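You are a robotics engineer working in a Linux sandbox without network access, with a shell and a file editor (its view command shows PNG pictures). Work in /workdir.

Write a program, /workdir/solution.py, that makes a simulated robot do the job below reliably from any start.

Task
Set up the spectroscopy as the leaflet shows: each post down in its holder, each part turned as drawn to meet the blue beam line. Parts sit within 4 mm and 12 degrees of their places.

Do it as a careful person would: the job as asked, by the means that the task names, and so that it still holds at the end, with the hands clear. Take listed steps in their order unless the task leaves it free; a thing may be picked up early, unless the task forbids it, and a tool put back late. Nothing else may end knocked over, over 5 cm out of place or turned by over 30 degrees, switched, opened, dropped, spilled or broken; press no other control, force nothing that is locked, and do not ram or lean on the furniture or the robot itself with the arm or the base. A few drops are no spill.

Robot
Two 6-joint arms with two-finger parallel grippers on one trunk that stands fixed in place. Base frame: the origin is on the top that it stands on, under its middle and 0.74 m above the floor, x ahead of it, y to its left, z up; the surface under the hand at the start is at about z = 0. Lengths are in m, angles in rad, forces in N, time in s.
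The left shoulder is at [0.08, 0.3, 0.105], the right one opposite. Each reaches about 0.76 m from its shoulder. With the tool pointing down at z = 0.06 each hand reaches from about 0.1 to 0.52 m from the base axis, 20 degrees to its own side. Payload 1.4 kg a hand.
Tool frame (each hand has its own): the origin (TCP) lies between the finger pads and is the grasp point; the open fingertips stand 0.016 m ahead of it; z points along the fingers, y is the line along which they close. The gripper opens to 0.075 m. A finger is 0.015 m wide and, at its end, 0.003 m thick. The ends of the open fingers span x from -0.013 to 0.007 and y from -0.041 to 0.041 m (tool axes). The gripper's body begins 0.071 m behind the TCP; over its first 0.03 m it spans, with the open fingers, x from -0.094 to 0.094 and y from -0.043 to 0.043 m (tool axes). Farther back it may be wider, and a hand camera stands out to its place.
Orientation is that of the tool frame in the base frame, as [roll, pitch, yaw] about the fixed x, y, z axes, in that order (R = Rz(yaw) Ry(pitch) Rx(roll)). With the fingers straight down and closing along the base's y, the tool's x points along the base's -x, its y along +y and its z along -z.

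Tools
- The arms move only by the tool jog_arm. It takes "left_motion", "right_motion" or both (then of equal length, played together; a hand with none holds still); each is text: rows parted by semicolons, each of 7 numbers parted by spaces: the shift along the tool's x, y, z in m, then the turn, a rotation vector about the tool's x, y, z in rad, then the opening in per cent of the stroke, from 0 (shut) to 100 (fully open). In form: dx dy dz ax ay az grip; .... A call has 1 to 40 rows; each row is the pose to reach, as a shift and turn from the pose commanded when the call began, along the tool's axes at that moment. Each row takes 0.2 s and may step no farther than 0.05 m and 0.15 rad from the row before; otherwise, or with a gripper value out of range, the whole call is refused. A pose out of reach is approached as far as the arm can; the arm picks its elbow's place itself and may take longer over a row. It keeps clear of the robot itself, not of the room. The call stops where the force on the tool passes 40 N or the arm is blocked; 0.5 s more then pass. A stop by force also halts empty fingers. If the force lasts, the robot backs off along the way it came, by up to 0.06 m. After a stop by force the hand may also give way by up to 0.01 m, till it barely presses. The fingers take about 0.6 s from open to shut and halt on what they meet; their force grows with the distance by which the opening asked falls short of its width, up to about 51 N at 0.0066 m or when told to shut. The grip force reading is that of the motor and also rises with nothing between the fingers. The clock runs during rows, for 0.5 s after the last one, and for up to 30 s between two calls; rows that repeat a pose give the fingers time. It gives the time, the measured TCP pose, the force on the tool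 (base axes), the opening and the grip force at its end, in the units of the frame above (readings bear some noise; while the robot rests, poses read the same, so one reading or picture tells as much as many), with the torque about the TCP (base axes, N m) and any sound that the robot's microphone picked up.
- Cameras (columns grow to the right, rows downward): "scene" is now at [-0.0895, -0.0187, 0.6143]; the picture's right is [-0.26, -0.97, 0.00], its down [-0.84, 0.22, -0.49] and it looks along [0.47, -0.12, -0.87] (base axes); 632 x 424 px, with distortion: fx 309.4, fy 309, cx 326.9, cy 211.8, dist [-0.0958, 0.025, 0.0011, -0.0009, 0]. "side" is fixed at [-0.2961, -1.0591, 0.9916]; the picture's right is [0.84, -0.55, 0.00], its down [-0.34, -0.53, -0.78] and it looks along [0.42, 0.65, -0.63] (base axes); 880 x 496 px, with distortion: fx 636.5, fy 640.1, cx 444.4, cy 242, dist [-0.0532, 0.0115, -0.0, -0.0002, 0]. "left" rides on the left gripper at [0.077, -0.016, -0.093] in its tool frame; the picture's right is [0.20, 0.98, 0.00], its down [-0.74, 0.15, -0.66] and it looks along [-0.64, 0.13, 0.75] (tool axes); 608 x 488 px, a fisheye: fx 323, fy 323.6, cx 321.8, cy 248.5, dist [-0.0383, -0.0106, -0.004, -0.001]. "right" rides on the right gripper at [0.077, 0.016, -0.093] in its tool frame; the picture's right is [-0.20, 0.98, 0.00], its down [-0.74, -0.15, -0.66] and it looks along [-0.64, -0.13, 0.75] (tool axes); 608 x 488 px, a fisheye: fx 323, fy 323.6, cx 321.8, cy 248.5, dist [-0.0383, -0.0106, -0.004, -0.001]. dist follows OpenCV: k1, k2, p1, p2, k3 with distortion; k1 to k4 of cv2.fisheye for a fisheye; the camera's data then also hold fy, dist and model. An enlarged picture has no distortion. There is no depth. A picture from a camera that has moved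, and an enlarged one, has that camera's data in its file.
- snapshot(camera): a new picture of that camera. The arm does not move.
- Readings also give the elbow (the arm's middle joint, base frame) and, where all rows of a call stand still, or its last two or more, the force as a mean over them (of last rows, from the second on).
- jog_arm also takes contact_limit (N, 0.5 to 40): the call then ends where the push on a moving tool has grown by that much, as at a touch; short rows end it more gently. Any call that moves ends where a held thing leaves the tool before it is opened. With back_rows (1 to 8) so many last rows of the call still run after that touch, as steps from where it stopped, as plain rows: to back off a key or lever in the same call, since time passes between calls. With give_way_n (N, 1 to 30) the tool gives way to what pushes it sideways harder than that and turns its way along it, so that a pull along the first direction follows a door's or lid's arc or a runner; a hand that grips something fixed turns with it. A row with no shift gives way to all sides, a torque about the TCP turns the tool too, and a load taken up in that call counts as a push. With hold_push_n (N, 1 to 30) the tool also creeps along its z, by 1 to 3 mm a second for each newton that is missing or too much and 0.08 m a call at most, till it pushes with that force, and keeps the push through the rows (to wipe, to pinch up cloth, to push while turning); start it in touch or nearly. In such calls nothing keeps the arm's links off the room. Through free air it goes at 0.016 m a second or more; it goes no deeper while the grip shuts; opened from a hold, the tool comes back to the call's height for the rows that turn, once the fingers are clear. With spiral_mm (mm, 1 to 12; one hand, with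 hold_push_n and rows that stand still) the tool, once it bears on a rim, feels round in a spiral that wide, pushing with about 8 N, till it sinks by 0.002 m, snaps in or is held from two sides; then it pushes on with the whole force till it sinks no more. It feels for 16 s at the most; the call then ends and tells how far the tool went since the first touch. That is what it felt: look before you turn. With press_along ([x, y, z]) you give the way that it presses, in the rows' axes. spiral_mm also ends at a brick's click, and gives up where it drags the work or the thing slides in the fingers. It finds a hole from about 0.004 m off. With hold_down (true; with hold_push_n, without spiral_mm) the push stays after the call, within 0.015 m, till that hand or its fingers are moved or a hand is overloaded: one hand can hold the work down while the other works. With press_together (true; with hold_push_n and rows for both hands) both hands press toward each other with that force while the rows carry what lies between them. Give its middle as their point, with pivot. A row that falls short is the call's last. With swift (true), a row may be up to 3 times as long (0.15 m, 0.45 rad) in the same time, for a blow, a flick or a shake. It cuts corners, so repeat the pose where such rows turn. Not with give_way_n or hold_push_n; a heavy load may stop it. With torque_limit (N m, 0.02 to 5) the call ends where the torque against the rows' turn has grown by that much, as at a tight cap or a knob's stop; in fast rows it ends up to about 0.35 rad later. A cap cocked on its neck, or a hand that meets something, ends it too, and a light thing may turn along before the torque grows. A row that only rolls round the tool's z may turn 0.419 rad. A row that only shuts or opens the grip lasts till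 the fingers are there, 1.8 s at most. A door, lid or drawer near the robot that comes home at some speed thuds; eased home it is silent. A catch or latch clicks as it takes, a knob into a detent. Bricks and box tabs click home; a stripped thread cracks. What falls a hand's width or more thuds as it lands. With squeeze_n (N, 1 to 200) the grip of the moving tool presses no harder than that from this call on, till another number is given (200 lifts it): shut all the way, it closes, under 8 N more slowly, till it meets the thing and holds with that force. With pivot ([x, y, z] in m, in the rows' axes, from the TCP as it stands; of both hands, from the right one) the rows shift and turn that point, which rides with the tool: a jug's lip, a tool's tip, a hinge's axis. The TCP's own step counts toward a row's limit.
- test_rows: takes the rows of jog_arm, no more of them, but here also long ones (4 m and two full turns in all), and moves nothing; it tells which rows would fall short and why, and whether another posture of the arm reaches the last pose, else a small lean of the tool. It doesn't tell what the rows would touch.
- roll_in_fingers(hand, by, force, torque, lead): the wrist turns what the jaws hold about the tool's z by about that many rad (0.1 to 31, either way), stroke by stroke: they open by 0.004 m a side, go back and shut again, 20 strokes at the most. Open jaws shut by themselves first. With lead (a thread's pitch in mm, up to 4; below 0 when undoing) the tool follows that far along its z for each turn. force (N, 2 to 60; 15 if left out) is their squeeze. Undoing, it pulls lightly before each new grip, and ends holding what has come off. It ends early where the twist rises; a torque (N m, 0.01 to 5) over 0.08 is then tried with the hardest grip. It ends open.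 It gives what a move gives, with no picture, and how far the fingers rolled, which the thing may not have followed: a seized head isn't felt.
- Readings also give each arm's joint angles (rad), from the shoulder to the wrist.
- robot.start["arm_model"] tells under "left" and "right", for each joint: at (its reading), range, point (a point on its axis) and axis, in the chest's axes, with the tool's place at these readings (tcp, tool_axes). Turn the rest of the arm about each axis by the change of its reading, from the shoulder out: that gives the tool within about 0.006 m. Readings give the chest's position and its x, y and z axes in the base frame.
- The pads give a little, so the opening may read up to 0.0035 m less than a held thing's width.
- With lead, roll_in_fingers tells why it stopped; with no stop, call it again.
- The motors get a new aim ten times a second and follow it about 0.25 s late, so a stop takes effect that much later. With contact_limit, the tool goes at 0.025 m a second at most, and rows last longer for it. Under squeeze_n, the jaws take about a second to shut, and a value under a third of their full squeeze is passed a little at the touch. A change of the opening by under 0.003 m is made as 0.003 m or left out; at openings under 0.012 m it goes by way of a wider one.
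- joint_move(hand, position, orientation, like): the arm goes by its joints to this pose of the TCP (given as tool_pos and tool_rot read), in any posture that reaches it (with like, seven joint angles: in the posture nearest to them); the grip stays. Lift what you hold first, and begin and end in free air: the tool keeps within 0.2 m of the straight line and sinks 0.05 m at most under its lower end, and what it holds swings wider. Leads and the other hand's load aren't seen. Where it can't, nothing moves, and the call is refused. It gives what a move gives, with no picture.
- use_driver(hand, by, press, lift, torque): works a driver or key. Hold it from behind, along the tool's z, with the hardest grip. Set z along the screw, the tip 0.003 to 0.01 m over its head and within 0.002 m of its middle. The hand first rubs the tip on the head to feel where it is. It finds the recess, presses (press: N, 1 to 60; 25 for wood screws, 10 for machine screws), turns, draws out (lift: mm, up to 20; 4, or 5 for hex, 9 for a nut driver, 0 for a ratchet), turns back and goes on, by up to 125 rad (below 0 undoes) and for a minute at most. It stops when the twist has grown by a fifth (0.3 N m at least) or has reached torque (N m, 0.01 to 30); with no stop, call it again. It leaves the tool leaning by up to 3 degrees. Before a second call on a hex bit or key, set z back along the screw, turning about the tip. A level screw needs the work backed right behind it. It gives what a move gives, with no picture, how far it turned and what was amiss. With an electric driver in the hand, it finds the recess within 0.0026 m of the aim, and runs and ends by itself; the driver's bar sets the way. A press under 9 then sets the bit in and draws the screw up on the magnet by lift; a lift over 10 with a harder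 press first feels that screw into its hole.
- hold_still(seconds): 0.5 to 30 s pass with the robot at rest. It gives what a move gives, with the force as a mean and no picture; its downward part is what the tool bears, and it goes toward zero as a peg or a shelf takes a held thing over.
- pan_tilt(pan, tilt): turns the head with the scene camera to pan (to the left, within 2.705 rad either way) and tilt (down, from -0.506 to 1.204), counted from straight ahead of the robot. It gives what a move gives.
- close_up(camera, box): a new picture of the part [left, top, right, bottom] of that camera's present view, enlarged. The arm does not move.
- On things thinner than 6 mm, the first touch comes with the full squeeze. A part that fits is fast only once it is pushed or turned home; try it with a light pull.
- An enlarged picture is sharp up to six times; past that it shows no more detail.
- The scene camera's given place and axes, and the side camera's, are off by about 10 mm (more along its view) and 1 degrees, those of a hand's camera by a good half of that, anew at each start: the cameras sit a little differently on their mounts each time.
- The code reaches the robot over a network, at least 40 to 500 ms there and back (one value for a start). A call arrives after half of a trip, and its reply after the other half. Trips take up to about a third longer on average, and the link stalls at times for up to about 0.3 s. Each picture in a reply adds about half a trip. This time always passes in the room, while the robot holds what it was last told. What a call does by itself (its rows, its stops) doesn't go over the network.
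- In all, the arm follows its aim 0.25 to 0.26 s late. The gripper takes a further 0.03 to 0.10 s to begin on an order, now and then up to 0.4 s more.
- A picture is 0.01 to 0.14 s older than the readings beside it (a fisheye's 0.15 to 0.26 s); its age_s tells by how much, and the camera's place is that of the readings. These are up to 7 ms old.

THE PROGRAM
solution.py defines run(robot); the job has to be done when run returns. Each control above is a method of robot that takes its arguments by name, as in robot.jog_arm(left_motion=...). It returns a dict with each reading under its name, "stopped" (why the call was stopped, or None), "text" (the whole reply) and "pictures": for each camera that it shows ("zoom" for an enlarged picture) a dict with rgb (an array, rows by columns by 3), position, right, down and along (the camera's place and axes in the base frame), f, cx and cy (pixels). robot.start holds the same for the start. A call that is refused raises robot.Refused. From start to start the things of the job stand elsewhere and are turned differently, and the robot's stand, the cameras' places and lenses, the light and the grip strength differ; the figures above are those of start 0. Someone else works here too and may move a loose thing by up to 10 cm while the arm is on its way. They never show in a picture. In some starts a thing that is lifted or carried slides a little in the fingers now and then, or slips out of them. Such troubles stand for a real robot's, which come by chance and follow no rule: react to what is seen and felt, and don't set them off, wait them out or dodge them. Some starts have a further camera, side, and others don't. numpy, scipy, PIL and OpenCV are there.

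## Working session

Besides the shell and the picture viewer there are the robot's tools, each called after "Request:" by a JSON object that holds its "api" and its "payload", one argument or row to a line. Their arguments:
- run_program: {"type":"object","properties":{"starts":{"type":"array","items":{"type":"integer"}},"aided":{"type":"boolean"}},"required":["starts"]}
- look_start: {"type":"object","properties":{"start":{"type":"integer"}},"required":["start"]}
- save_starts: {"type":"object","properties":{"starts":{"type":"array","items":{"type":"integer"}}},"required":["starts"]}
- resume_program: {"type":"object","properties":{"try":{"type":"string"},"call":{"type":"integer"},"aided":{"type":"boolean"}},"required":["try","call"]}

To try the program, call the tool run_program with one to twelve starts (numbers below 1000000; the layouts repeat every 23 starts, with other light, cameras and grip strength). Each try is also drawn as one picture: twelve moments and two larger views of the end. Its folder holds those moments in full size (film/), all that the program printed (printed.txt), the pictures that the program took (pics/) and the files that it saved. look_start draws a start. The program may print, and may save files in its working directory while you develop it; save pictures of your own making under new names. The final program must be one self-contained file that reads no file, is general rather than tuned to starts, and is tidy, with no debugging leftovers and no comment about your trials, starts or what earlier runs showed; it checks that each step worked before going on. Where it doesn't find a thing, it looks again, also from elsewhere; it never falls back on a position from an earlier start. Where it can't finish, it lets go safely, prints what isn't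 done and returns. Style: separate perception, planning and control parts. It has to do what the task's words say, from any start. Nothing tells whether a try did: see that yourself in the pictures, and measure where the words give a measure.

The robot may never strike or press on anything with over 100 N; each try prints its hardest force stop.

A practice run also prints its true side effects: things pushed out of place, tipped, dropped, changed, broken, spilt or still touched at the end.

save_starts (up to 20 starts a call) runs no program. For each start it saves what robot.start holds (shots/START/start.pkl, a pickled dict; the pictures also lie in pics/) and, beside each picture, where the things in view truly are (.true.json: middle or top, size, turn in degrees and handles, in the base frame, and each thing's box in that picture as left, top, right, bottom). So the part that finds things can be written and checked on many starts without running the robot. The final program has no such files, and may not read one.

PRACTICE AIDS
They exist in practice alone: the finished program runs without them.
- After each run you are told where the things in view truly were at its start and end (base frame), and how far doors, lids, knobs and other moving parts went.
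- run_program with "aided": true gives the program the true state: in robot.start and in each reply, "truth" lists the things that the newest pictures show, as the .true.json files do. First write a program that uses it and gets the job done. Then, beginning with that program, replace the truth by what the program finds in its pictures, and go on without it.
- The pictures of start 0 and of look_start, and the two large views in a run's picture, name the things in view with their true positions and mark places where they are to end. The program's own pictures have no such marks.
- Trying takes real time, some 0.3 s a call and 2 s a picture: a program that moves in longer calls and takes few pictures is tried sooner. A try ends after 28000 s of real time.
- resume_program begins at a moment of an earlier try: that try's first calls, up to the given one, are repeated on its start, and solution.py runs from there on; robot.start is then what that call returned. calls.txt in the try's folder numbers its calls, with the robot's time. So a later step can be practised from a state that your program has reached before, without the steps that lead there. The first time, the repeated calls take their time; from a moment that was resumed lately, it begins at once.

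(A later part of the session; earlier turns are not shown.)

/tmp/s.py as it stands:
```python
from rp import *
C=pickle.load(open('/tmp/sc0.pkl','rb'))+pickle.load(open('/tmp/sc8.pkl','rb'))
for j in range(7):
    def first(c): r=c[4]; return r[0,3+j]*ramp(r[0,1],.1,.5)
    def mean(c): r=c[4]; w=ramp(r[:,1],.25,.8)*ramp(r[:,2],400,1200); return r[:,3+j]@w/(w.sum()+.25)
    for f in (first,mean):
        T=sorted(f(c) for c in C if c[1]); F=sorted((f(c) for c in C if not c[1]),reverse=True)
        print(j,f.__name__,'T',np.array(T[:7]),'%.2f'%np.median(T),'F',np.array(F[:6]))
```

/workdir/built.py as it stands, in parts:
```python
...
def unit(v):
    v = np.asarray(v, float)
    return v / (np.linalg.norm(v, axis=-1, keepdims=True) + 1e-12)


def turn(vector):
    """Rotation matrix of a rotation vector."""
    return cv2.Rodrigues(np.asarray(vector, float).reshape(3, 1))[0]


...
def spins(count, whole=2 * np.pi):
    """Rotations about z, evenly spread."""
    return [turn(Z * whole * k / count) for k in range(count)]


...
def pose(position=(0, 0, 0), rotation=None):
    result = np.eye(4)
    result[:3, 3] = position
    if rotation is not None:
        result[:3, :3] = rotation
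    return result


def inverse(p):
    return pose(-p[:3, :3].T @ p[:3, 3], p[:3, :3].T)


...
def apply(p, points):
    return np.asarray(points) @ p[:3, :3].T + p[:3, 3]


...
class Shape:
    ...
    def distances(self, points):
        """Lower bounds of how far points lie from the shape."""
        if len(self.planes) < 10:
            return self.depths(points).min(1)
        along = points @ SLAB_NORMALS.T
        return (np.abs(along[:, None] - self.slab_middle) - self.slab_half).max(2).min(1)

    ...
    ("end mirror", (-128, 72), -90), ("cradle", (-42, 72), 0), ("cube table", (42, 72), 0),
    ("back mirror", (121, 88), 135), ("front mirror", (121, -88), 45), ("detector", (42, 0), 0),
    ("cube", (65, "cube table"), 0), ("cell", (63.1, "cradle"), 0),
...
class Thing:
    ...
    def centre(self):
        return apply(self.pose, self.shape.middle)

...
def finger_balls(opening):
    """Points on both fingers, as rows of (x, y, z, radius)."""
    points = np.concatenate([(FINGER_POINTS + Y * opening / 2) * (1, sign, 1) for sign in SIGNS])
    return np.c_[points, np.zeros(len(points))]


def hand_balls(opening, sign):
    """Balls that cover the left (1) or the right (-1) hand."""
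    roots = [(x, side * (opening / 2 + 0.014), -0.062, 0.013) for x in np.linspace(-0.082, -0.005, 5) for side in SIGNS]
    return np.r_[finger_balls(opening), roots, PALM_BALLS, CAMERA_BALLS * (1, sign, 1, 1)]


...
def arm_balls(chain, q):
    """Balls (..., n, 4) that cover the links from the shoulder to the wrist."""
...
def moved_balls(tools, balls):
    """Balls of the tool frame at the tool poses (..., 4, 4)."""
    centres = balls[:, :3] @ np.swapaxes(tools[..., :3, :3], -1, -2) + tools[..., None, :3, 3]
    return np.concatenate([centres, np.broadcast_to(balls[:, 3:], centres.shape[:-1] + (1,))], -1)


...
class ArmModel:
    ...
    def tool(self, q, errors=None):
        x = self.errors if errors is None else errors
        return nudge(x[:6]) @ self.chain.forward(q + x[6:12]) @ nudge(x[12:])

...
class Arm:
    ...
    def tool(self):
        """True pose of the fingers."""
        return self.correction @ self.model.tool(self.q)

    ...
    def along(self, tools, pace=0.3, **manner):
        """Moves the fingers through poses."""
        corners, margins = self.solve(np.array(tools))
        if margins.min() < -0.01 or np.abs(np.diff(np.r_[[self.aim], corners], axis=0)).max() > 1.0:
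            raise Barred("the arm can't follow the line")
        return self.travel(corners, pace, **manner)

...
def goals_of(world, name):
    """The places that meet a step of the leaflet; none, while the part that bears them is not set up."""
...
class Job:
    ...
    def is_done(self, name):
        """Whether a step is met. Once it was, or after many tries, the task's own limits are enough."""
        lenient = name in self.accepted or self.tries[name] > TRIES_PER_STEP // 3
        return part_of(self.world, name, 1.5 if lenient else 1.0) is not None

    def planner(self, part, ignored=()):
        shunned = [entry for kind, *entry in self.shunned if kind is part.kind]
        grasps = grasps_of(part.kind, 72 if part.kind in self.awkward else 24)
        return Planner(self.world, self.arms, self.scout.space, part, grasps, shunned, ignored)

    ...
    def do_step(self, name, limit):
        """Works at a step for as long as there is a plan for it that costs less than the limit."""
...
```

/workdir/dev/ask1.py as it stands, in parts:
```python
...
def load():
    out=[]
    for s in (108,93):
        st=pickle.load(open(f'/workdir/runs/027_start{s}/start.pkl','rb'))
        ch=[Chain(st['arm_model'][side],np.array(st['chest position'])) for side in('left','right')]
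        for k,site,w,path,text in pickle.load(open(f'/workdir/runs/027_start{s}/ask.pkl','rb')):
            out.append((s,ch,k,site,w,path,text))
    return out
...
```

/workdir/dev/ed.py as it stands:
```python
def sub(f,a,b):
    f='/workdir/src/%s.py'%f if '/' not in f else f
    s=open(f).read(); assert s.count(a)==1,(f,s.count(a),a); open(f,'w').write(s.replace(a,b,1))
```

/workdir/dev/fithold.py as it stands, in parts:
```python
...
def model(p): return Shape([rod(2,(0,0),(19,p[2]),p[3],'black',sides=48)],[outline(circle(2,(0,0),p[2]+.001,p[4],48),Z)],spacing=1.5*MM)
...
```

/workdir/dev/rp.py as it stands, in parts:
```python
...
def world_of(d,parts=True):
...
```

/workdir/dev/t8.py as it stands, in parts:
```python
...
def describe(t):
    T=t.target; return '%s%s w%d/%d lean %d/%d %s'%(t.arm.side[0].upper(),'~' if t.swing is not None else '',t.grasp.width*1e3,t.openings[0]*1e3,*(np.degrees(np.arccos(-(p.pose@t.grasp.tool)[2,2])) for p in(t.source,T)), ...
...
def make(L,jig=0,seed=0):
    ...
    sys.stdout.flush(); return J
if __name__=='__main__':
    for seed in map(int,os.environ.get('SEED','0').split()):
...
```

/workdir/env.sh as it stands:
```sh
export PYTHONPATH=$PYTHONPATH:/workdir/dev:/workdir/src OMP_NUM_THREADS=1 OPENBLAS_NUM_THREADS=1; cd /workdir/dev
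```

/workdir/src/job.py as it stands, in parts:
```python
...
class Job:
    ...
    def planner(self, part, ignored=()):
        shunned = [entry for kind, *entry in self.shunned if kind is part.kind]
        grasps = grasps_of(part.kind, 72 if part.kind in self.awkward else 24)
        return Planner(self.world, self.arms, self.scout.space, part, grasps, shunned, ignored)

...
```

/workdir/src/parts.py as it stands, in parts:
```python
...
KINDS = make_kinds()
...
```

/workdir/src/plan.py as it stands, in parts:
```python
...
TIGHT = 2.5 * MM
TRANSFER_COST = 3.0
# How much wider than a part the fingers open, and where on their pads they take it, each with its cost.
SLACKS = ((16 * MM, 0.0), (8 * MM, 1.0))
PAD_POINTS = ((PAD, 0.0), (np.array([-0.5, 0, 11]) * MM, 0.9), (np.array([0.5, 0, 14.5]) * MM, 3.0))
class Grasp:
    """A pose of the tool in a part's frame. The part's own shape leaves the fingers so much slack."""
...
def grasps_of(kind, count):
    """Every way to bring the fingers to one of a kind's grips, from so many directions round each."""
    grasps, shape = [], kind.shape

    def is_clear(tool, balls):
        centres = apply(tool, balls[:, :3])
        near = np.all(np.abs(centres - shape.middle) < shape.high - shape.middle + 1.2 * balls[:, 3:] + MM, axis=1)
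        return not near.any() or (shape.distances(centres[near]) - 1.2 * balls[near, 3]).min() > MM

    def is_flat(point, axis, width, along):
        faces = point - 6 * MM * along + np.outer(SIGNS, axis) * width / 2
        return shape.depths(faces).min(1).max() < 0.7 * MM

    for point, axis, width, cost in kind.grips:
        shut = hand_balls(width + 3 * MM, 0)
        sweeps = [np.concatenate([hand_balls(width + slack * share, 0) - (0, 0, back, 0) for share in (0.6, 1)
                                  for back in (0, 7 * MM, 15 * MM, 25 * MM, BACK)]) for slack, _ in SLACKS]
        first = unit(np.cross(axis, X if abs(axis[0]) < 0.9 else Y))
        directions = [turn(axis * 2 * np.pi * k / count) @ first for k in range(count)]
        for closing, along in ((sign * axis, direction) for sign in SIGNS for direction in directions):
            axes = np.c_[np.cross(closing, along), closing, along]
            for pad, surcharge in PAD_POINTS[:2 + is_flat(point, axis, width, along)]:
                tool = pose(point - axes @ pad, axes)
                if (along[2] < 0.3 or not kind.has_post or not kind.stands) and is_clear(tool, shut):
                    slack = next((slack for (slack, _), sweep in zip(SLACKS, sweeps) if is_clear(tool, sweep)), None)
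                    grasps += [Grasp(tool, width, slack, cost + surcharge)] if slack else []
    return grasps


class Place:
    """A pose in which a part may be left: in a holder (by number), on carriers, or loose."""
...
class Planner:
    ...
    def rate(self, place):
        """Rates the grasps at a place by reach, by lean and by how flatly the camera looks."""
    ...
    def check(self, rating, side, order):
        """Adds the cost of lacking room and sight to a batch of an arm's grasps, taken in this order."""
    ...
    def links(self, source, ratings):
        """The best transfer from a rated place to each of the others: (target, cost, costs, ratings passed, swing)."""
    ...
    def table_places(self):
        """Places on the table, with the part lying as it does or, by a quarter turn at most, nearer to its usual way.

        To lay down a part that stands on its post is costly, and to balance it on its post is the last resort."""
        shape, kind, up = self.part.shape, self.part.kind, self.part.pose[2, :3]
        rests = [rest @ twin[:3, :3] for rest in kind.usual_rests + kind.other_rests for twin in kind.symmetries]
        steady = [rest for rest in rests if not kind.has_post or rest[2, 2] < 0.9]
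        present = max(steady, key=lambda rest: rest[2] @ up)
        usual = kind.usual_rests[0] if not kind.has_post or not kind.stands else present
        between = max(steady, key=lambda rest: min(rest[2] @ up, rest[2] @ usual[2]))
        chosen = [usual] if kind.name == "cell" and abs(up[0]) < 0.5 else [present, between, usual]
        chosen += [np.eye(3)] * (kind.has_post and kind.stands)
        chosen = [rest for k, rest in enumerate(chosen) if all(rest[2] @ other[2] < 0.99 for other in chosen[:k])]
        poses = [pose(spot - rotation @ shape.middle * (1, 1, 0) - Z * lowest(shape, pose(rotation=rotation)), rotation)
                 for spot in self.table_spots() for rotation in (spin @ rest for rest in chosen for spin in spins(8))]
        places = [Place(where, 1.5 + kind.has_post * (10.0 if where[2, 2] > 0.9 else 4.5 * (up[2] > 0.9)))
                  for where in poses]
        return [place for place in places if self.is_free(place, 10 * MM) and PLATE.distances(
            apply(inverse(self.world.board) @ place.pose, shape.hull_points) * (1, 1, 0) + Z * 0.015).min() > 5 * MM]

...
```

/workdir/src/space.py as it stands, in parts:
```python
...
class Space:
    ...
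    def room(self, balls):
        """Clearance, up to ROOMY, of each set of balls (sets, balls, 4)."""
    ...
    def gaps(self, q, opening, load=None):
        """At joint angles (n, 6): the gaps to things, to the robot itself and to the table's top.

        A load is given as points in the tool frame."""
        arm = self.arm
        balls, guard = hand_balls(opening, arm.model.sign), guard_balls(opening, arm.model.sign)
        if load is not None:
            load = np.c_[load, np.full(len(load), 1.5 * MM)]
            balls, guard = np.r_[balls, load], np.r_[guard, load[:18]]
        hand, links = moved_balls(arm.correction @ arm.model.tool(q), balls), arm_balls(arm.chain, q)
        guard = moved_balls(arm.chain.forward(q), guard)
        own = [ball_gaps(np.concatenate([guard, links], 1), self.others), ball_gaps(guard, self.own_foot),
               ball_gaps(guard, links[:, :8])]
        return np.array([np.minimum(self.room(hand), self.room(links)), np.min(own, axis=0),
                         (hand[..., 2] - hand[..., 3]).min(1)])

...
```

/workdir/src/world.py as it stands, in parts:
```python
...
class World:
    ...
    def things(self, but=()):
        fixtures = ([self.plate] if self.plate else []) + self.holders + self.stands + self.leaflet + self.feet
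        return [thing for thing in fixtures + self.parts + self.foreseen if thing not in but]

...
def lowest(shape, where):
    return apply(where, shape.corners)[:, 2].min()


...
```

View /workdir/pics/a.png

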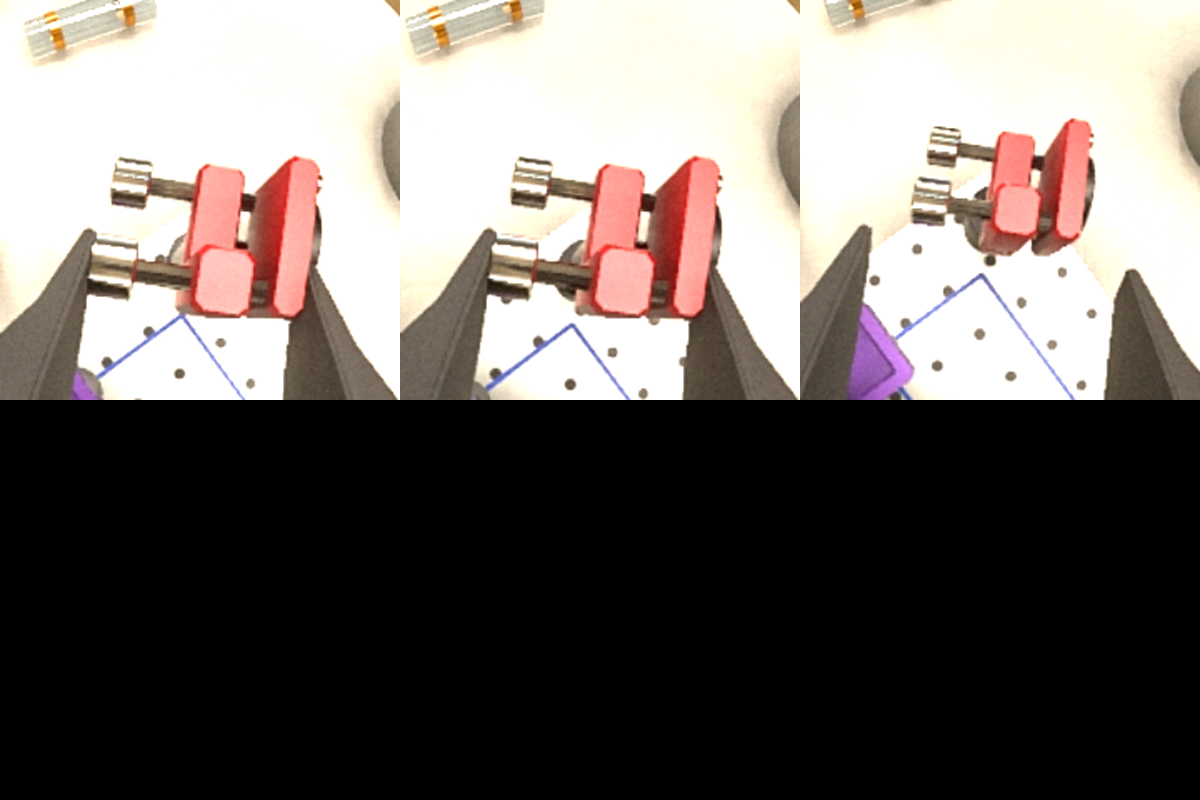

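```bash
cd /workdir; . ./env.sh; cat > pc.py <<'EOF'
"""python pc.py run t0 t1 [crop]: the hand pictures that a run took between two robot times"""
import cv2,numpy as np,glob,sys
d='/workdir/runs/'+sys.argv[1]; calls=[l.split() for l in open(d+'/calls.txt') if 'snapshot' in l or 'close_up' in l]
fs=sorted(glob.glob(d+'/pics/*.png'),key=lambda f:int(f.split('/')[-1].split('_')[0])); fs=fs[len(fs)-len(calls):]
S=[(c,f) for c,f in zip(calls,fs) if float(sys.argv[2])<=float(c[1])<=float(sys.argv[3]) and ('left' in f or 'right' in f)][:8]; print([(c[0],c[1],f.split('/')[-1]) for c,f in S])
h=int(sys.argv[4]) if len(sys.argv)>4 else 120
ims=[cv2.resize(cv2.imread(f)[max(0,184-h):184+h,max(0,320-h):320+h],(360,360),interpolation=cv2.INTER_CUBIC) for c,f in S]; n=min(4,len(ims)); ims+=[ims[0]*0]*(-len(ims)%n)
cv2.imwrite('/workdir/pics/a.png',np.vstack([np.hstack(ims[k:k+n]) for k in range(0,len(ims),n)]))
EOF
python pc.py 030_start116 614 634 90
```

```text
[('319', '615.7', '358_left.png'), ('323', '626.0', '363_left.png'), ('326', '632.4', '366_left.png')]
```

View /workdir/pics/a.png

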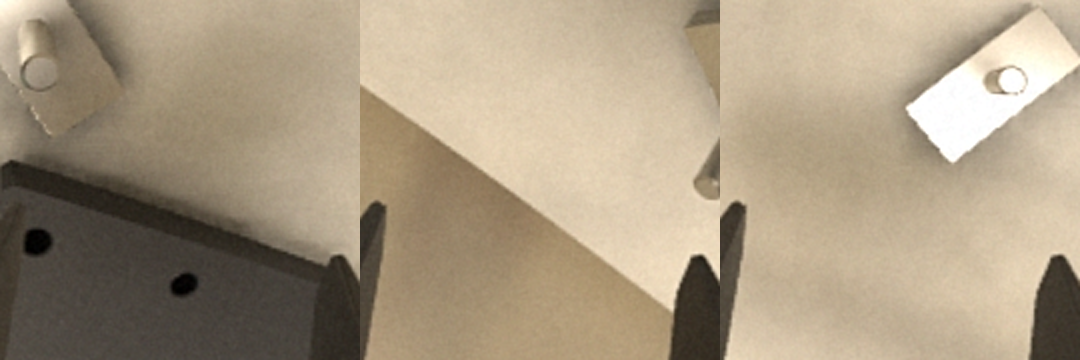

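```bash
cd /workdir; . ./env.sh; cat > near.py <<'EOF'
"""python near.py run kind [n moves]: how near the arms came to a part as first surveyed"""
from t8 import *
d='/workdir/runs/'+sys.argv[1]; arms,W=world_of(d); P=[p for p in W.parts if p.kind.name==sys.argv[2]]
for k,(side,start,lead,path,leads,q,held,F,w) in enumerate(pickle.load(open(d+'/moves.pkl','rb'))[:int(sys.argv[3])]):
    a=arms[side=='right']; Q=np.r_[[start],path,[q]]; B=np.concatenate([arm_balls(a.chain,Q),moved_balls(a.model.tool(Q),hand_balls(w,a.model.sign))],1)
    for p in P:
        g=p.shape.distances(apply(inverse(p.pose),B[...,:3].reshape(-1,3))).reshape(B.shape[:2])-B[...,3]
        if g.min()<.06: print(k,side,len(path),(p.centre*1e3).round(),'gap %.0f'%(g.min()*1e3),'ball',np.unravel_index(g.argmin(),g.shape),F)
EOF
python near.py 030_start116 cradle 75; grep -c " mv " <(sed -n 1,154p ../runs/030_start116/log.txt); python pc.py 030_start116 300 356 180
```

```text
66 left 25 [157. 450.  36.] gap 32 ball (np.int64(26), np.int64(23)) [ 0.5 -0.1 -0.6]
67 left 18 [157. 450.  36.] gap 32 ball (np.int64(0), np.int64(23)) [-0.3  2.  -3. ]
67
[('152', '305.2', '180_left.png'), ('183', '346.6', '212_left.png'), ('186', '354.2', '215_left.png')]
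```

View /workdir/pics/a.png

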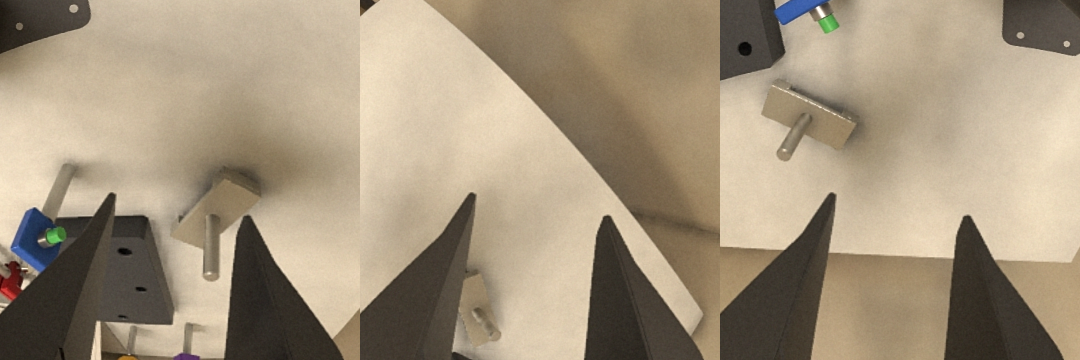

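```bash
cd /workdir; . ./env.sh; grep -n "def resting_turns" -A32 ../src/shape.py; python - <<'EOF'
from job import *
import time
np.set_printoptions(precision=2,suppress=True)
for k in KINDS.values():
    t=time.time(); n=len(grasps_of(k,24)); print(k.name,n,'%.1fs'%(time.time()-t),'usual',[r[2].round(2).tolist() for r in k.usual_rests],'other',[r[2].round(2).tolist() for r in k.other_rests])
EOF
sed -n 135,146p ../src/parts.py
```

```text
162:    def resting_turns(self):
163-        """Orientations in which the shape can lie on a flat top, the steadiest first."""
164-        centre = self.centre_of_mass
165-        planes = ConvexHull(self.corners).equations
166-        heights = -(planes[:, :3] @ centre + planes[:, 3])
167-        normals = []
168-        for normal in planes[np.argsort(heights), :3]:
169-            if all(normal @ other < 0.97 for other in normals):
170-                tipped = unit(normal + 0.2 * unit(np.cross(normal, SLAB_NORMALS + 0.01)))
171-                tipped = np.r_[tipped, unit(2 * normal - tipped)]
172-                if ((self.corners - centre) @ tipped.T).max(0).min() > ((self.corners - centre) @ normal).max():
173-                    normals.append(normal)
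174-        return [turn_between(normal, -Z) for normal in normals]
175-
176-
177-def thinned(numbers, weights, count):
178-    """About count of the numbers, evenly drawn by weight."""
179-    if not len(numbers):
180-        return numbers
181-    return numbers[np.searchsorted(np.cumsum(weights), (np.arange(count) + 0.5) * weights.sum() / count)]
mirror 897 0.7s usual [[1.0, 0.0, 0.0], [0.0, 0.0, 1.0], [0.0, -1.0, 0.0]] other [[-0.99, -0.12, 0.0], [-0.17, -0.94, 0.29], [-0.67, -0.74, 0.0], [-0.33, 0.89, 0.33], [0.64, 0.42, -0.64], [0.06, 0.0, -1.0]]
cradle 820 0.6s usual [[0.0, 0.0, 1.0]] other [[0.0, -0.98, 0.21], [-0.0, 0.0, -1.0], [-0.83, 0.0, 0.55]]
cube table 288 0.2s usual [[0.0, 0.0, 1.0]] other [[0.98, 0.0, 0.17], [-0.0, 0.0, -1.0]]
detector 416 0.2s usual [[0.0, 0.0, 1.0]] other [[0.0, 1.0, 0.0], [0.0, -1.0, 0.0], [-1.0, 0.0, 0.0], [1.0, 0.0, 0.0], [-0.0, 0.0, -1.0]]
iris 662 0.2s usual [[0.0, 0.0, 1.0]] other [[0.0, -1.0, 0.0], [0.5, -0.86, 0.09], [0.99, 0.0, 0.14], [0.86, -0.49, 0.15]]
waveplate 428 0.2s usual [[0.0, 0.0, 1.0]] other [[0.0, -1.0, 0.0], [0.98, 0.0, 0.2]]
collimator 378 0.2s usual [[0.0, 0.0, 1.0]] other [[0.6, -0.79, 0.13], [-0.6, -0.79, 0.13], [0.0, -0.99, 0.14], [-0.77, 0.62, 0.17], [0.77, 0.62, 0.17], [0.98, 0.0, 0.18], [-0.98, 0.0, 0.18], [0.0, 0.54, -0.84], [-0.0, 0.0, -1.0]]
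cube 1572 0.3s usual [[0.0, 0.0, 1.0]] other [[1.0, 0.0, 0.0], [0.0, -1.0, 0.0], [-0.0, 0.0, -1.0]]
cell 1372 0.4s usual [[0.0, 0.0, 1.0]] other [[-1.0, 0.0, 0.0]]
jacket 1136 0.2s usual [[0.0, 0.0, 1.0]] other [[-0.0, 0.0, -1.0], [0.0, 1.0, 0.0], [-1.0, 0.0, 0.0]]
        Kind("iris", iris_shape(), "black", 2,
             [((0, 0, 87), Y, 10, 0), ((0, 0, 75), X, 34, 0.8)]
             + [((10 * s, 0, 82), Y, 10, 0.5) for s in SIGNS] + by_post),
        Kind("waveplate", waveplate_shape(), "gold", 2,
             [((0, 0, 87), Y, 15, 0), ((0, 0, 75), X, 42, 0.8)]
             + [((10 * s, 0, 83), Y, 15, 0.5) for s in SIGNS] + by_post),
        Kind("collimator", collimator_shape(), "blue", 1,
             [((0, 0, 80), X, 34, 0)] + [((13 * s, 0, 86), Y, 11.8, 0.8) for s in SIGNS] + by_post),
        Kind("cube", cube_shape(), None, 2, cube_grips, 15, has_post=False),
        Kind("cell", cell_shape(), "gold", 2, cell_grips, 12, has_post=False),
        Kind("jacket", jacket_shape(), "orange", 2, jacket_grips, 20, has_post=False)]
    return {kind.name: kind for kind in kinds}
```

```bash
cd /workdir; . ./env.sh; cat > e8.py <<'EOF'
from ed import sub
sub('space','''        return np.array([np.minimum(self.room(hand), self.room(links)), np.min(own, axis=0),''','''        return np.array([np.minimum(self.room(hand), self.room(links[:, 1:])), np.min(own, axis=0),''')
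sub('plan','''    """Every way to bring the fingers to one of a kind's grips, from so many directions round each."""
    grasps, shape = [], kind.shape
''','''    """Every way to bring the fingers to one of a kind's grips, from so many directions round each.

    Only the finer choice has those that come from under a part which usually stands."""
    grasps, shape = [], kind.shape
    from_under = count > FEW_DIRECTIONS or not kind.has_post or not kind.stands
''')
sub('plan','''        first = unit(np.cross(axis, X if abs(axis[0]) < 0.9 else Y))
''','''        astray = np.concatenate([finger_balls(width + 8 * MM) + (x * MM, 0, z * MM, 0)
                                 for x, z in ((-3, 0), (3, 0), (0, 4))])
        first = unit(np.cross(axis, X if abs(axis[0]) < 0.9 else Y))
''')
sub('plan','''                if (along[2] < 0.3 or not kind.has_post or not kind.stands) and is_clear(tool, shut):
                    slack = next((slack for (slack, _), sweep in zip(SLACKS, sweeps) if is_clear(tool, sweep)), None)
                    grasps += [Grasp(tool, width, slack, cost + surcharge)] if slack else []
''','''                if (along[2] < 0.3 or from_under) and is_clear(tool, shut):
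                    slack = next((slack for (slack, _), sweep in zip(SLACKS, sweeps) if is_clear(tool, sweep)), None)
                    surcharge += 4 * (kind.has_post and kind.stands and not is_clear(tool, astray))
                    grasps += [Grasp(tool, width, slack, cost + surcharge)] if slack else []
''')
sub('plan','''TRANSFER_COST = 3.0
''','''TRANSFER_COST = 3.0
FEW_DIRECTIONS, MANY_DIRECTIONS = 24, 72
''')
sub('job','72 if part.kind in self.awkward else 24','MANY_DIRECTIONS if part.kind in self.awkward else FEW_DIRECTIONS')
sub('plan','''        between = max(steady, key=lambda rest: min(rest[2] @ up, rest[2] @ usual[2]))
''','''        between = max(steady, key=lambda rest: min(rest[2] @ up, rest[2] @ kind.usual_rests[0][2]))
''')
EOF
python e8.py; python - <<'EOF'
from job import *
import collections
for k in KINDS.values():
    if not(k.has_post and k.stands): continue
    D=collections.defaultdict(list)
    for g in grasps_of(k,24):
        p=apply(g.tool,PAD); D[(round(g.width*1e3),)].append((round(np.degrees(np.arccos(-g.tool[2,2]))),g.cost))
    for key,v in D.items():
        v=np.array(v); print(k.name,key,' '.join('%d:%s'%(l,sorted(set(v[v[:,0]==l,1].round(1).tolist()))) for l in sorted(set(v[:,0])) if l<=60)[:330])
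EOF
```

```text
cradle (36,) 0:[0.0, 0.9, 1.3, 2.2] 14:[1.5, 2.4] 15:[0.0, 0.9, 1.3, 2.2] 21:[1.5, 2.4] 30:[0.0, 0.9, 1.3, 2.2] 33:[1.5, 2.4] 45:[0.0, 0.9, 1.3, 2.2] 47:[1.5, 2.4] 60:[0.0, 0.9, 1.3, 2.2, 3.0, 4.3]
cradle (16,) 0:[3.9, 7.0] 15:[3.9, 7.0] 30:[3.9, 7.0, 7.9] 45:[3.9, 7.0, 7.9] 60:[3.9, 7.0, 7.9]
cradle (13,) 45:[4.9, 8.0] 60:[4.0, 4.9, 8.9]
cube table (32,) 0:[0.0, 0.9, 3.0] 15:[0.0, 0.9, 3.0] 30:[0.0, 0.9, 3.0] 45:[0.0, 0.9, 3.0] 60:[0.0, 0.9, 3.0]
cube table (13,) 
detector (36,) 0:[0.0, 0.2, 0.9, 1.1, 3.0, 3.2] 15:[0.0, 0.2, 0.9, 1.1, 3.0, 3.2] 30:[0.0, 0.2, 0.9, 1.1, 3.0, 3.2] 45:[0.0, 0.2, 0.9, 1.1, 3.0, 3.2] 60:[0.0, 0.2, 0.9, 1.1, 3.0, 3.2]
detector (27,) 0:[1.5, 2.4, 4.5] 15:[1.5, 2.4, 4.5] 30:[1.5, 2.4, 4.5] 45:[1.5, 2.4, 4.5] 60:[1.5, 2.4, 4.5]
detector (22,) 30:[6.1] 45:[4.2, 6.1] 60:[6.1]
detector (13,) 
iris (10,) 0:[0.0, 0.5, 0.9, 1.4, 3.5] 15:[0.0, 0.5, 0.9, 1.4, 3.0, 3.5] 30:[0.0, 0.5, 0.9, 1.4, 3.0, 3.5] 45:[0.0, 0.5, 0.9, 1.4, 3.0, 3.5] 60:[0.0, 0.5, 0.9, 1.4, 3.0, 3.5]
iris (34,) 0:[0.8, 1.7] 15:[0.8, 1.7] 30:[0.8, 1.7] 45:[0.8, 1.7, 3.8] 60:[0.8, 1.7, 3.8]
iris (13,) 0:[2.5, 3.4, 5.5] 15:[2.5, 3.4, 5.5] 30:[2.5, 3.4] 45:[2.5, 3.4, 6.5, 7.4] 60:[2.5, 3.4]
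waveplate (15,) 0:[0.0, 0.5, 0.9, 1.4, 3.0, 3.5] 15:[0.0, 0.5, 0.9, 1.4, 3.0, 3.5] 30:[0.0, 0.5, 0.9, 1.4, 3.0, 3.5] 45:[0.0, 0.5, 0.9, 1.4, 3.0, 3.5] 60:[0.0, 0.5, 0.9, 1.4, 3.0, 3.5]
waveplate (42,) 0:[0.8, 1.7] 15:[0.8, 1.7] 30:[0.8, 1.7] 45:[0.8, 1.7, 3.8] 60:[0.8, 1.7, 3.8]
waveplate (13,) 0:[2.5, 3.4] 15:[2.5, 3.4] 30:[2.5, 3.4] 45:[2.5, 3.4] 60:[2.5, 3.4]
collimator (34,) 0:[0.0, 0.9, 3.0] 15:[0.0, 0.9, 3.0] 30:[0.0, 0.9, 3.0] 45:[0.0, 0.9, 3.0] 60:[0.0, 0.9, 3.0]
collimator (12,) 0:[1.7, 4.8, 5.7] 15:[1.7, 3.8, 4.8, 5.7] 30:[1.7, 3.8, 4.8, 5.7] 45:[1.7, 3.8, 4.8, 5.7, 7.8] 60:[1.7, 3.8, 4.8, 5.7]
collimator (13,) 30:[3.4, 6.5] 45:[2.5, 3.4] 60:[2.5, 3.4, 6.5, 7.4]
```

```bash
cd /workdir; . ./env.sh; cat > t13.py <<'EOF'
"""offline: a part lies in an unusual way somewhere near where it stood; python t13.py seed count [kinds]"""
from t8 import *
def setup(J,name):
    W=J.world; taken=[]
    for s in STEPS:
        if s==name: break
        g=goals_of(W,s)[0]; p=min((p for p in W.parts if p.kind is STEPS[s][0] and p not in taken),key=lambda p:p.centre[0]); p.pose=g.pose; taken.append(p)
    return [p for p in W.parts if p.kind is STEPS[name][0] and p not in taken]
def trial(L,name,k,rng,verbose=False):
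    J=make(L); W=J.world; ps=setup(J,name); p=ps[0]; kind=p.kind
    for o in ps[1:]: W.parts.remove(o)
    rest=(kind.usual_rests+kind.other_rests)[k]; c=p.centre.copy()
    for _ in range(200):
        R=turn(Z*rng.uniform(0,7))@rest; spot=c*(1,1,0)+np.r_[rng.uniform(-.08,.08,2),0]; T=pose(spot-R@p.shape.middle*(1,1,0)-Z*lowest(p.shape,pose(rotation=R)),R); pts=apply(T,p.shape.hull_points)
        if pts[:,0].max()<.68 and pts[:,0].min()>.03 and all(t.shape.distances(apply(inverse(t.pose),pts)).min()>.012 for t in W.things(but=[p])) and PLATE.distances(apply(inverse(W.board),pts)*(1,1,0)+Z*.015).min()>.01: break
    else: return
    p.pose=T; out=[]; t0=time.process_time()
    def carry_out(part,t): part.pose=t.target.pose; out.append((part.kind.name[:4]+' ')*(part is not p)+describe(t)+' %.0f'%t.cost)
    J.hands.carry_out=carry_out; J.do_step(name,np.inf); ok=J.is_done(name)
    if not ok or verbose: print('L',L,name,k,rest[2].round(1),(p.centre*1e3).round(),'ok' if ok else 'FAIL','%.0fs'%(time.process_time()-t0),', '.join(out),flush=True)
    if not ok: pickle.dump((L,name,T),open('/tmp/f_%d_%s_%d.pkl'%(L,name.replace(' ',''),k),'wb'))
    return ok
if __name__=='__main__':
    rng=np.random.default_rng(int(sys.argv[1])); names=sys.argv[3:] or [s for s in STEPS if s not in('back mirror','front mirror')]
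    for name in names:
        kind=STEPS[name][0]; res=[]
        for k in range(len(kind.usual_rests+kind.other_rests)):
            res.append(''.join({None:'-',True:'+',False:'F'}[trial(int(rng.integers(23)),name,k,rng,os.environ.get('V'))] for _ in range(int(sys.argv[2]))))
        print(name,res,flush=True)
EOF
(timeout 570 python t13.py 1 3 cradle "cube table" detector iris > /tmp/a.txt 2>&1 &) ; timeout 570 python t13.py 1 3 waveplate collimator cube cell jacket > /tmp/b.txt 2>&1; cat /tmp/a.txt /tmp/b.txt | cut -c1-200
```

```text
cradle ['+++', '+-+', '+++', '+++']
L 20 cube table 1 [1.  0.  0.2] [643. 453.  12.] FAIL 2s 
L 18 cube table 2 [-0.  0. -1.] [194. 100.  35.] FAIL 4s 
L 17 cube table 2 [-0.  0. -1.] [466. 210.  35.] FAIL 4s 
L 4 cube table 2 [-0.  0. -1.] [333. 431.  35.] FAIL 5s 
cube table ['+++', '+F+', 'FFF']
detector ['+++', '+++', '+++', '+++', '+++', '+++']
iris ['+++', '+++', '+++', '+++', '+++']
waveplate ['+++', '+++', '+++']
collimator ['+++', '+++', '+++', '+++', '+++', '+++', '+++', '+++', '+++', '+++']
cube ['+++', '+++', '+++', '+++']
cell ['+++', '+++']
jacket ['+++', '+++', '+++', '+++']
```

```bash
cd /workdir; . ./env.sh; cat > t14.py <<'EOF'
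from t13 import *
L,name,T=pickle.load(open(sys.argv[1],'rb')); J=make(L); W=J.world; ps=setup(J,name); p=ps[0]; p.pose=T; J.awkward.add(p.kind); P=J.planner(p)
def full(r):
    for s in (0,1):
        while (~r.checked[s]&np.isfinite(r.costs[0,s])).any(): P.check(r,s,np.argsort(r.costs[0,s]))
    return r
s=P.start; print('reach',np.isfinite(s.costs[1]).sum(1)); full(s); print('start',np.isfinite(s.costs[1]).sum(1),s.costs[1].min(1))
g=[full(P.rate(x)) for x in goals_of(W,name)]; print('goal',[np.isfinite(r.costs[1]).sum(1) for r in g])
pl=P.table_places(); print(len(pl),{tuple(x.pose[2,:3].round(1)) for x in pl})
R=[P.rate(x) for x in pl]
for r in R[:24]:
    full(r); print(r.place.pose[2,:3].round(1),r.place.pose[:3,3].round(2),np.isfinite(r.costs[1]).sum(1),'from start %.1f'%(s.costs[1]+r.costs[1]).min(),'to goal %.1f'%min((x.costs[1]+r.costs[1]).min() for x in g))
if not np.isfinite(s.costs[1]).any(): why(J,p,Place(p.pose),4)
EOF
python t14.py /tmp/f_17_cubetable_2.pkl; python t14.py /tmp/f_20_cubetable_1.pkl | grep -v "from start"
```

```text
reach [545   8]
start [515   0] [0.65  inf]
goal [array([37, 91]), array([37, 91]), array([37, 91]), array([37, 91])]
120 {(np.float64(-0.0), np.float64(0.0), np.float64(-1.0)), (np.float64(-1.0), np.float64(-0.0), np.float64(0.2)), (np.float64(0.0), np.float64(0.0), np.float64(1.0))}
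[-0.  0. -1.] [0.46 0.21 0.07] [540   0] from start 1.3 to goal inf
[-0.  0. -1.] [0.46 0.21 0.07] [520   0] from start 1.3 to goal inf
[-0.  0. -1.] [0.46 0.21 0.07] [540   0] from start 1.3 to goal inf
[-0.  0. -1.] [0.46 0.21 0.07] [520   0] from start 1.3 to goal inf
[-0.  0. -1.] [0.46 0.21 0.07] [540   0] from start 1.3 to goal inf
[-0.  0. -1.] [0.46 0.21 0.07] [520   0] from start 1.3 to goal inf
[-0.  0. -1.] [0.46 0.21 0.07] [540   0] from start 1.3 to goal inf
[-0.  0. -1.] [0.46 0.21 0.07] [520   0] from start 3.4 to goal inf
[-1.  -0.   0.2] [0.49 0.21 0.01] [44  0] from start inf to goal inf
[-1.  -0.   0.2] [0.48 0.23 0.01] [85  2] from start inf to goal 7.2
[-1.  -0.   0.2] [0.46 0.24 0.01] [138   0] from start inf to goal 6.5
[-1.  -0.   0.2] [0.44 0.23 0.01] [46  2] from start inf to goal inf
[-1.  -0.   0.2] [0.43 0.21 0.01] [24  0] from start inf to goal inf
[-1.  -0.   0.2] [0.44 0.19 0.01] [52  0] from start inf to goal inf
[-1.  -0.   0.2] [0.46 0.18 0.01] [126   0] from start inf to goal 3.4
[-1.  -0.   0.2] [0.48 0.19 0.01] [52  2] from start inf to goal 8.1
[0. 0. 1.] [0.46 0.21 0.  ] [113   0] from start inf to goal 2.4
[0. 0. 1.] [0.46 0.21 0.  ] [102   6] from start inf to goal 2.4
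[0. 0. 1.] [0.46 0.21 0.  ] [113   0] from start inf to goal 2.4
[0. 0. 1.] [0.46 0.21 0.  ] [102   6] from start inf to goal 2.4
[0. 0. 1.] [0.46 0.21 0.  ] [113   0] from start inf to goal 2.4
[0. 0. 1.] [0.46 0.21 0.  ] [102   6] from start inf to goal 2.4
[0. 0. 1.] [0.46 0.21 0.  ] [113   0] from start inf to goal 2.4
[0. 0. 1.] [0.46 0.21 0.  ] [102   6] from start inf to goal 2.4
reach [12  0]
start [0 0] [inf inf]
goal [array([84, 36]), array([84, 36]), array([84, 36]), array([84, 36])]
80 {(np.float64(0.0), np.float64(0.0), np.float64(1.0)), (np.float64(1.0), np.float64(0.0), np.float64(0.2))}
       left 32 [ 0.57  0.02 -0.82] m [0.49 0.58 0.37] c [-3. -4.  1.] mirror -4
       left 32 [ 0.57  0.02 -0.82] m [0.49 0.58 0.37] c [-3. -6. -0.] mirror -6
       left 32 [ 0.57  0.02 -0.82] m [0.49 0.59 0.38] c [-3. -9.  0.] mirror -9 stand 12
       left 32 [ 0.76  0.03 -0.64] m [0.89 0.83 0.89] c [-18. -12. -10.] stand -18 mirror -13
```

```bash
cd /workdir; . ./env.sh; cat > e9.py <<'EOF'
from ed import sub
sub('parts','''    by_post = [((0, 0, 43), spin @ X, 12.7, 2.5) for spin in spins(12, np.pi)]
''','''    by_post, by_post_end = ([((0, 0, z), spin @ X, 12.7, cost) for spin in spins(12, np.pi)]
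                            for z, cost in ((43, 2.5), (20, 4)))
''')
sub('parts','''
                    + [((0, 0, 22), spin @ X, 12.7, 4) for spin in spins(12, np.pi)])''',''')''')
sub('parts','cradle_grips + by_post)','cradle_grips + by_post + by_post_end)')
sub('parts','''"purple", 4, [((0, 0, 62), axis, 32, 0) for axis in (X, Y)] + by_post),''','''"purple", 4,
             [((0, 0, 62), axis, 32, 0) for axis in (X, Y)] + by_post + by_post_end),''')
EOF
python e9.py; (V=1 timeout 400 python t13.py 2 4 "cube table" cradle 2>&1 | cut -c1-200 > /tmp/a.txt &); python - <<'EOF'
import pickle,glob
w=pickle.load(open(sorted(glob.glob('/workdir/runs/030_start130/world*.pkl'),key=lambda f:int(f.split('world')[1][:-4]))[1],'rb'))
T=[p for n,p in w['parts'] if n=='collimator'][0]; print(T.round(3)); pickle.dump((15,'collimator',T),open('/tmp/f_c.pkl','wb'))
EOF
python t14.py /tmp/f_c.pkl | grep -v "from start"; sleep 100; cat /tmp/a.txt
```

```text
[[-0.043 -0.646  0.762  0.624]
 [ 0.012 -0.763 -0.646  0.361]
 [ 0.999 -0.019  0.04   0.015]
 [ 0.     0.     0.     1.   ]]
reach [64  0]
start [31  0] [2.94  inf]
goal [array([187,   7])]
78 {(np.float64(0.0), np.float64(0.0), np.float64(1.0)), (np.float64(1.0), np.float64(0.0), np.float64(0.2))}
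```

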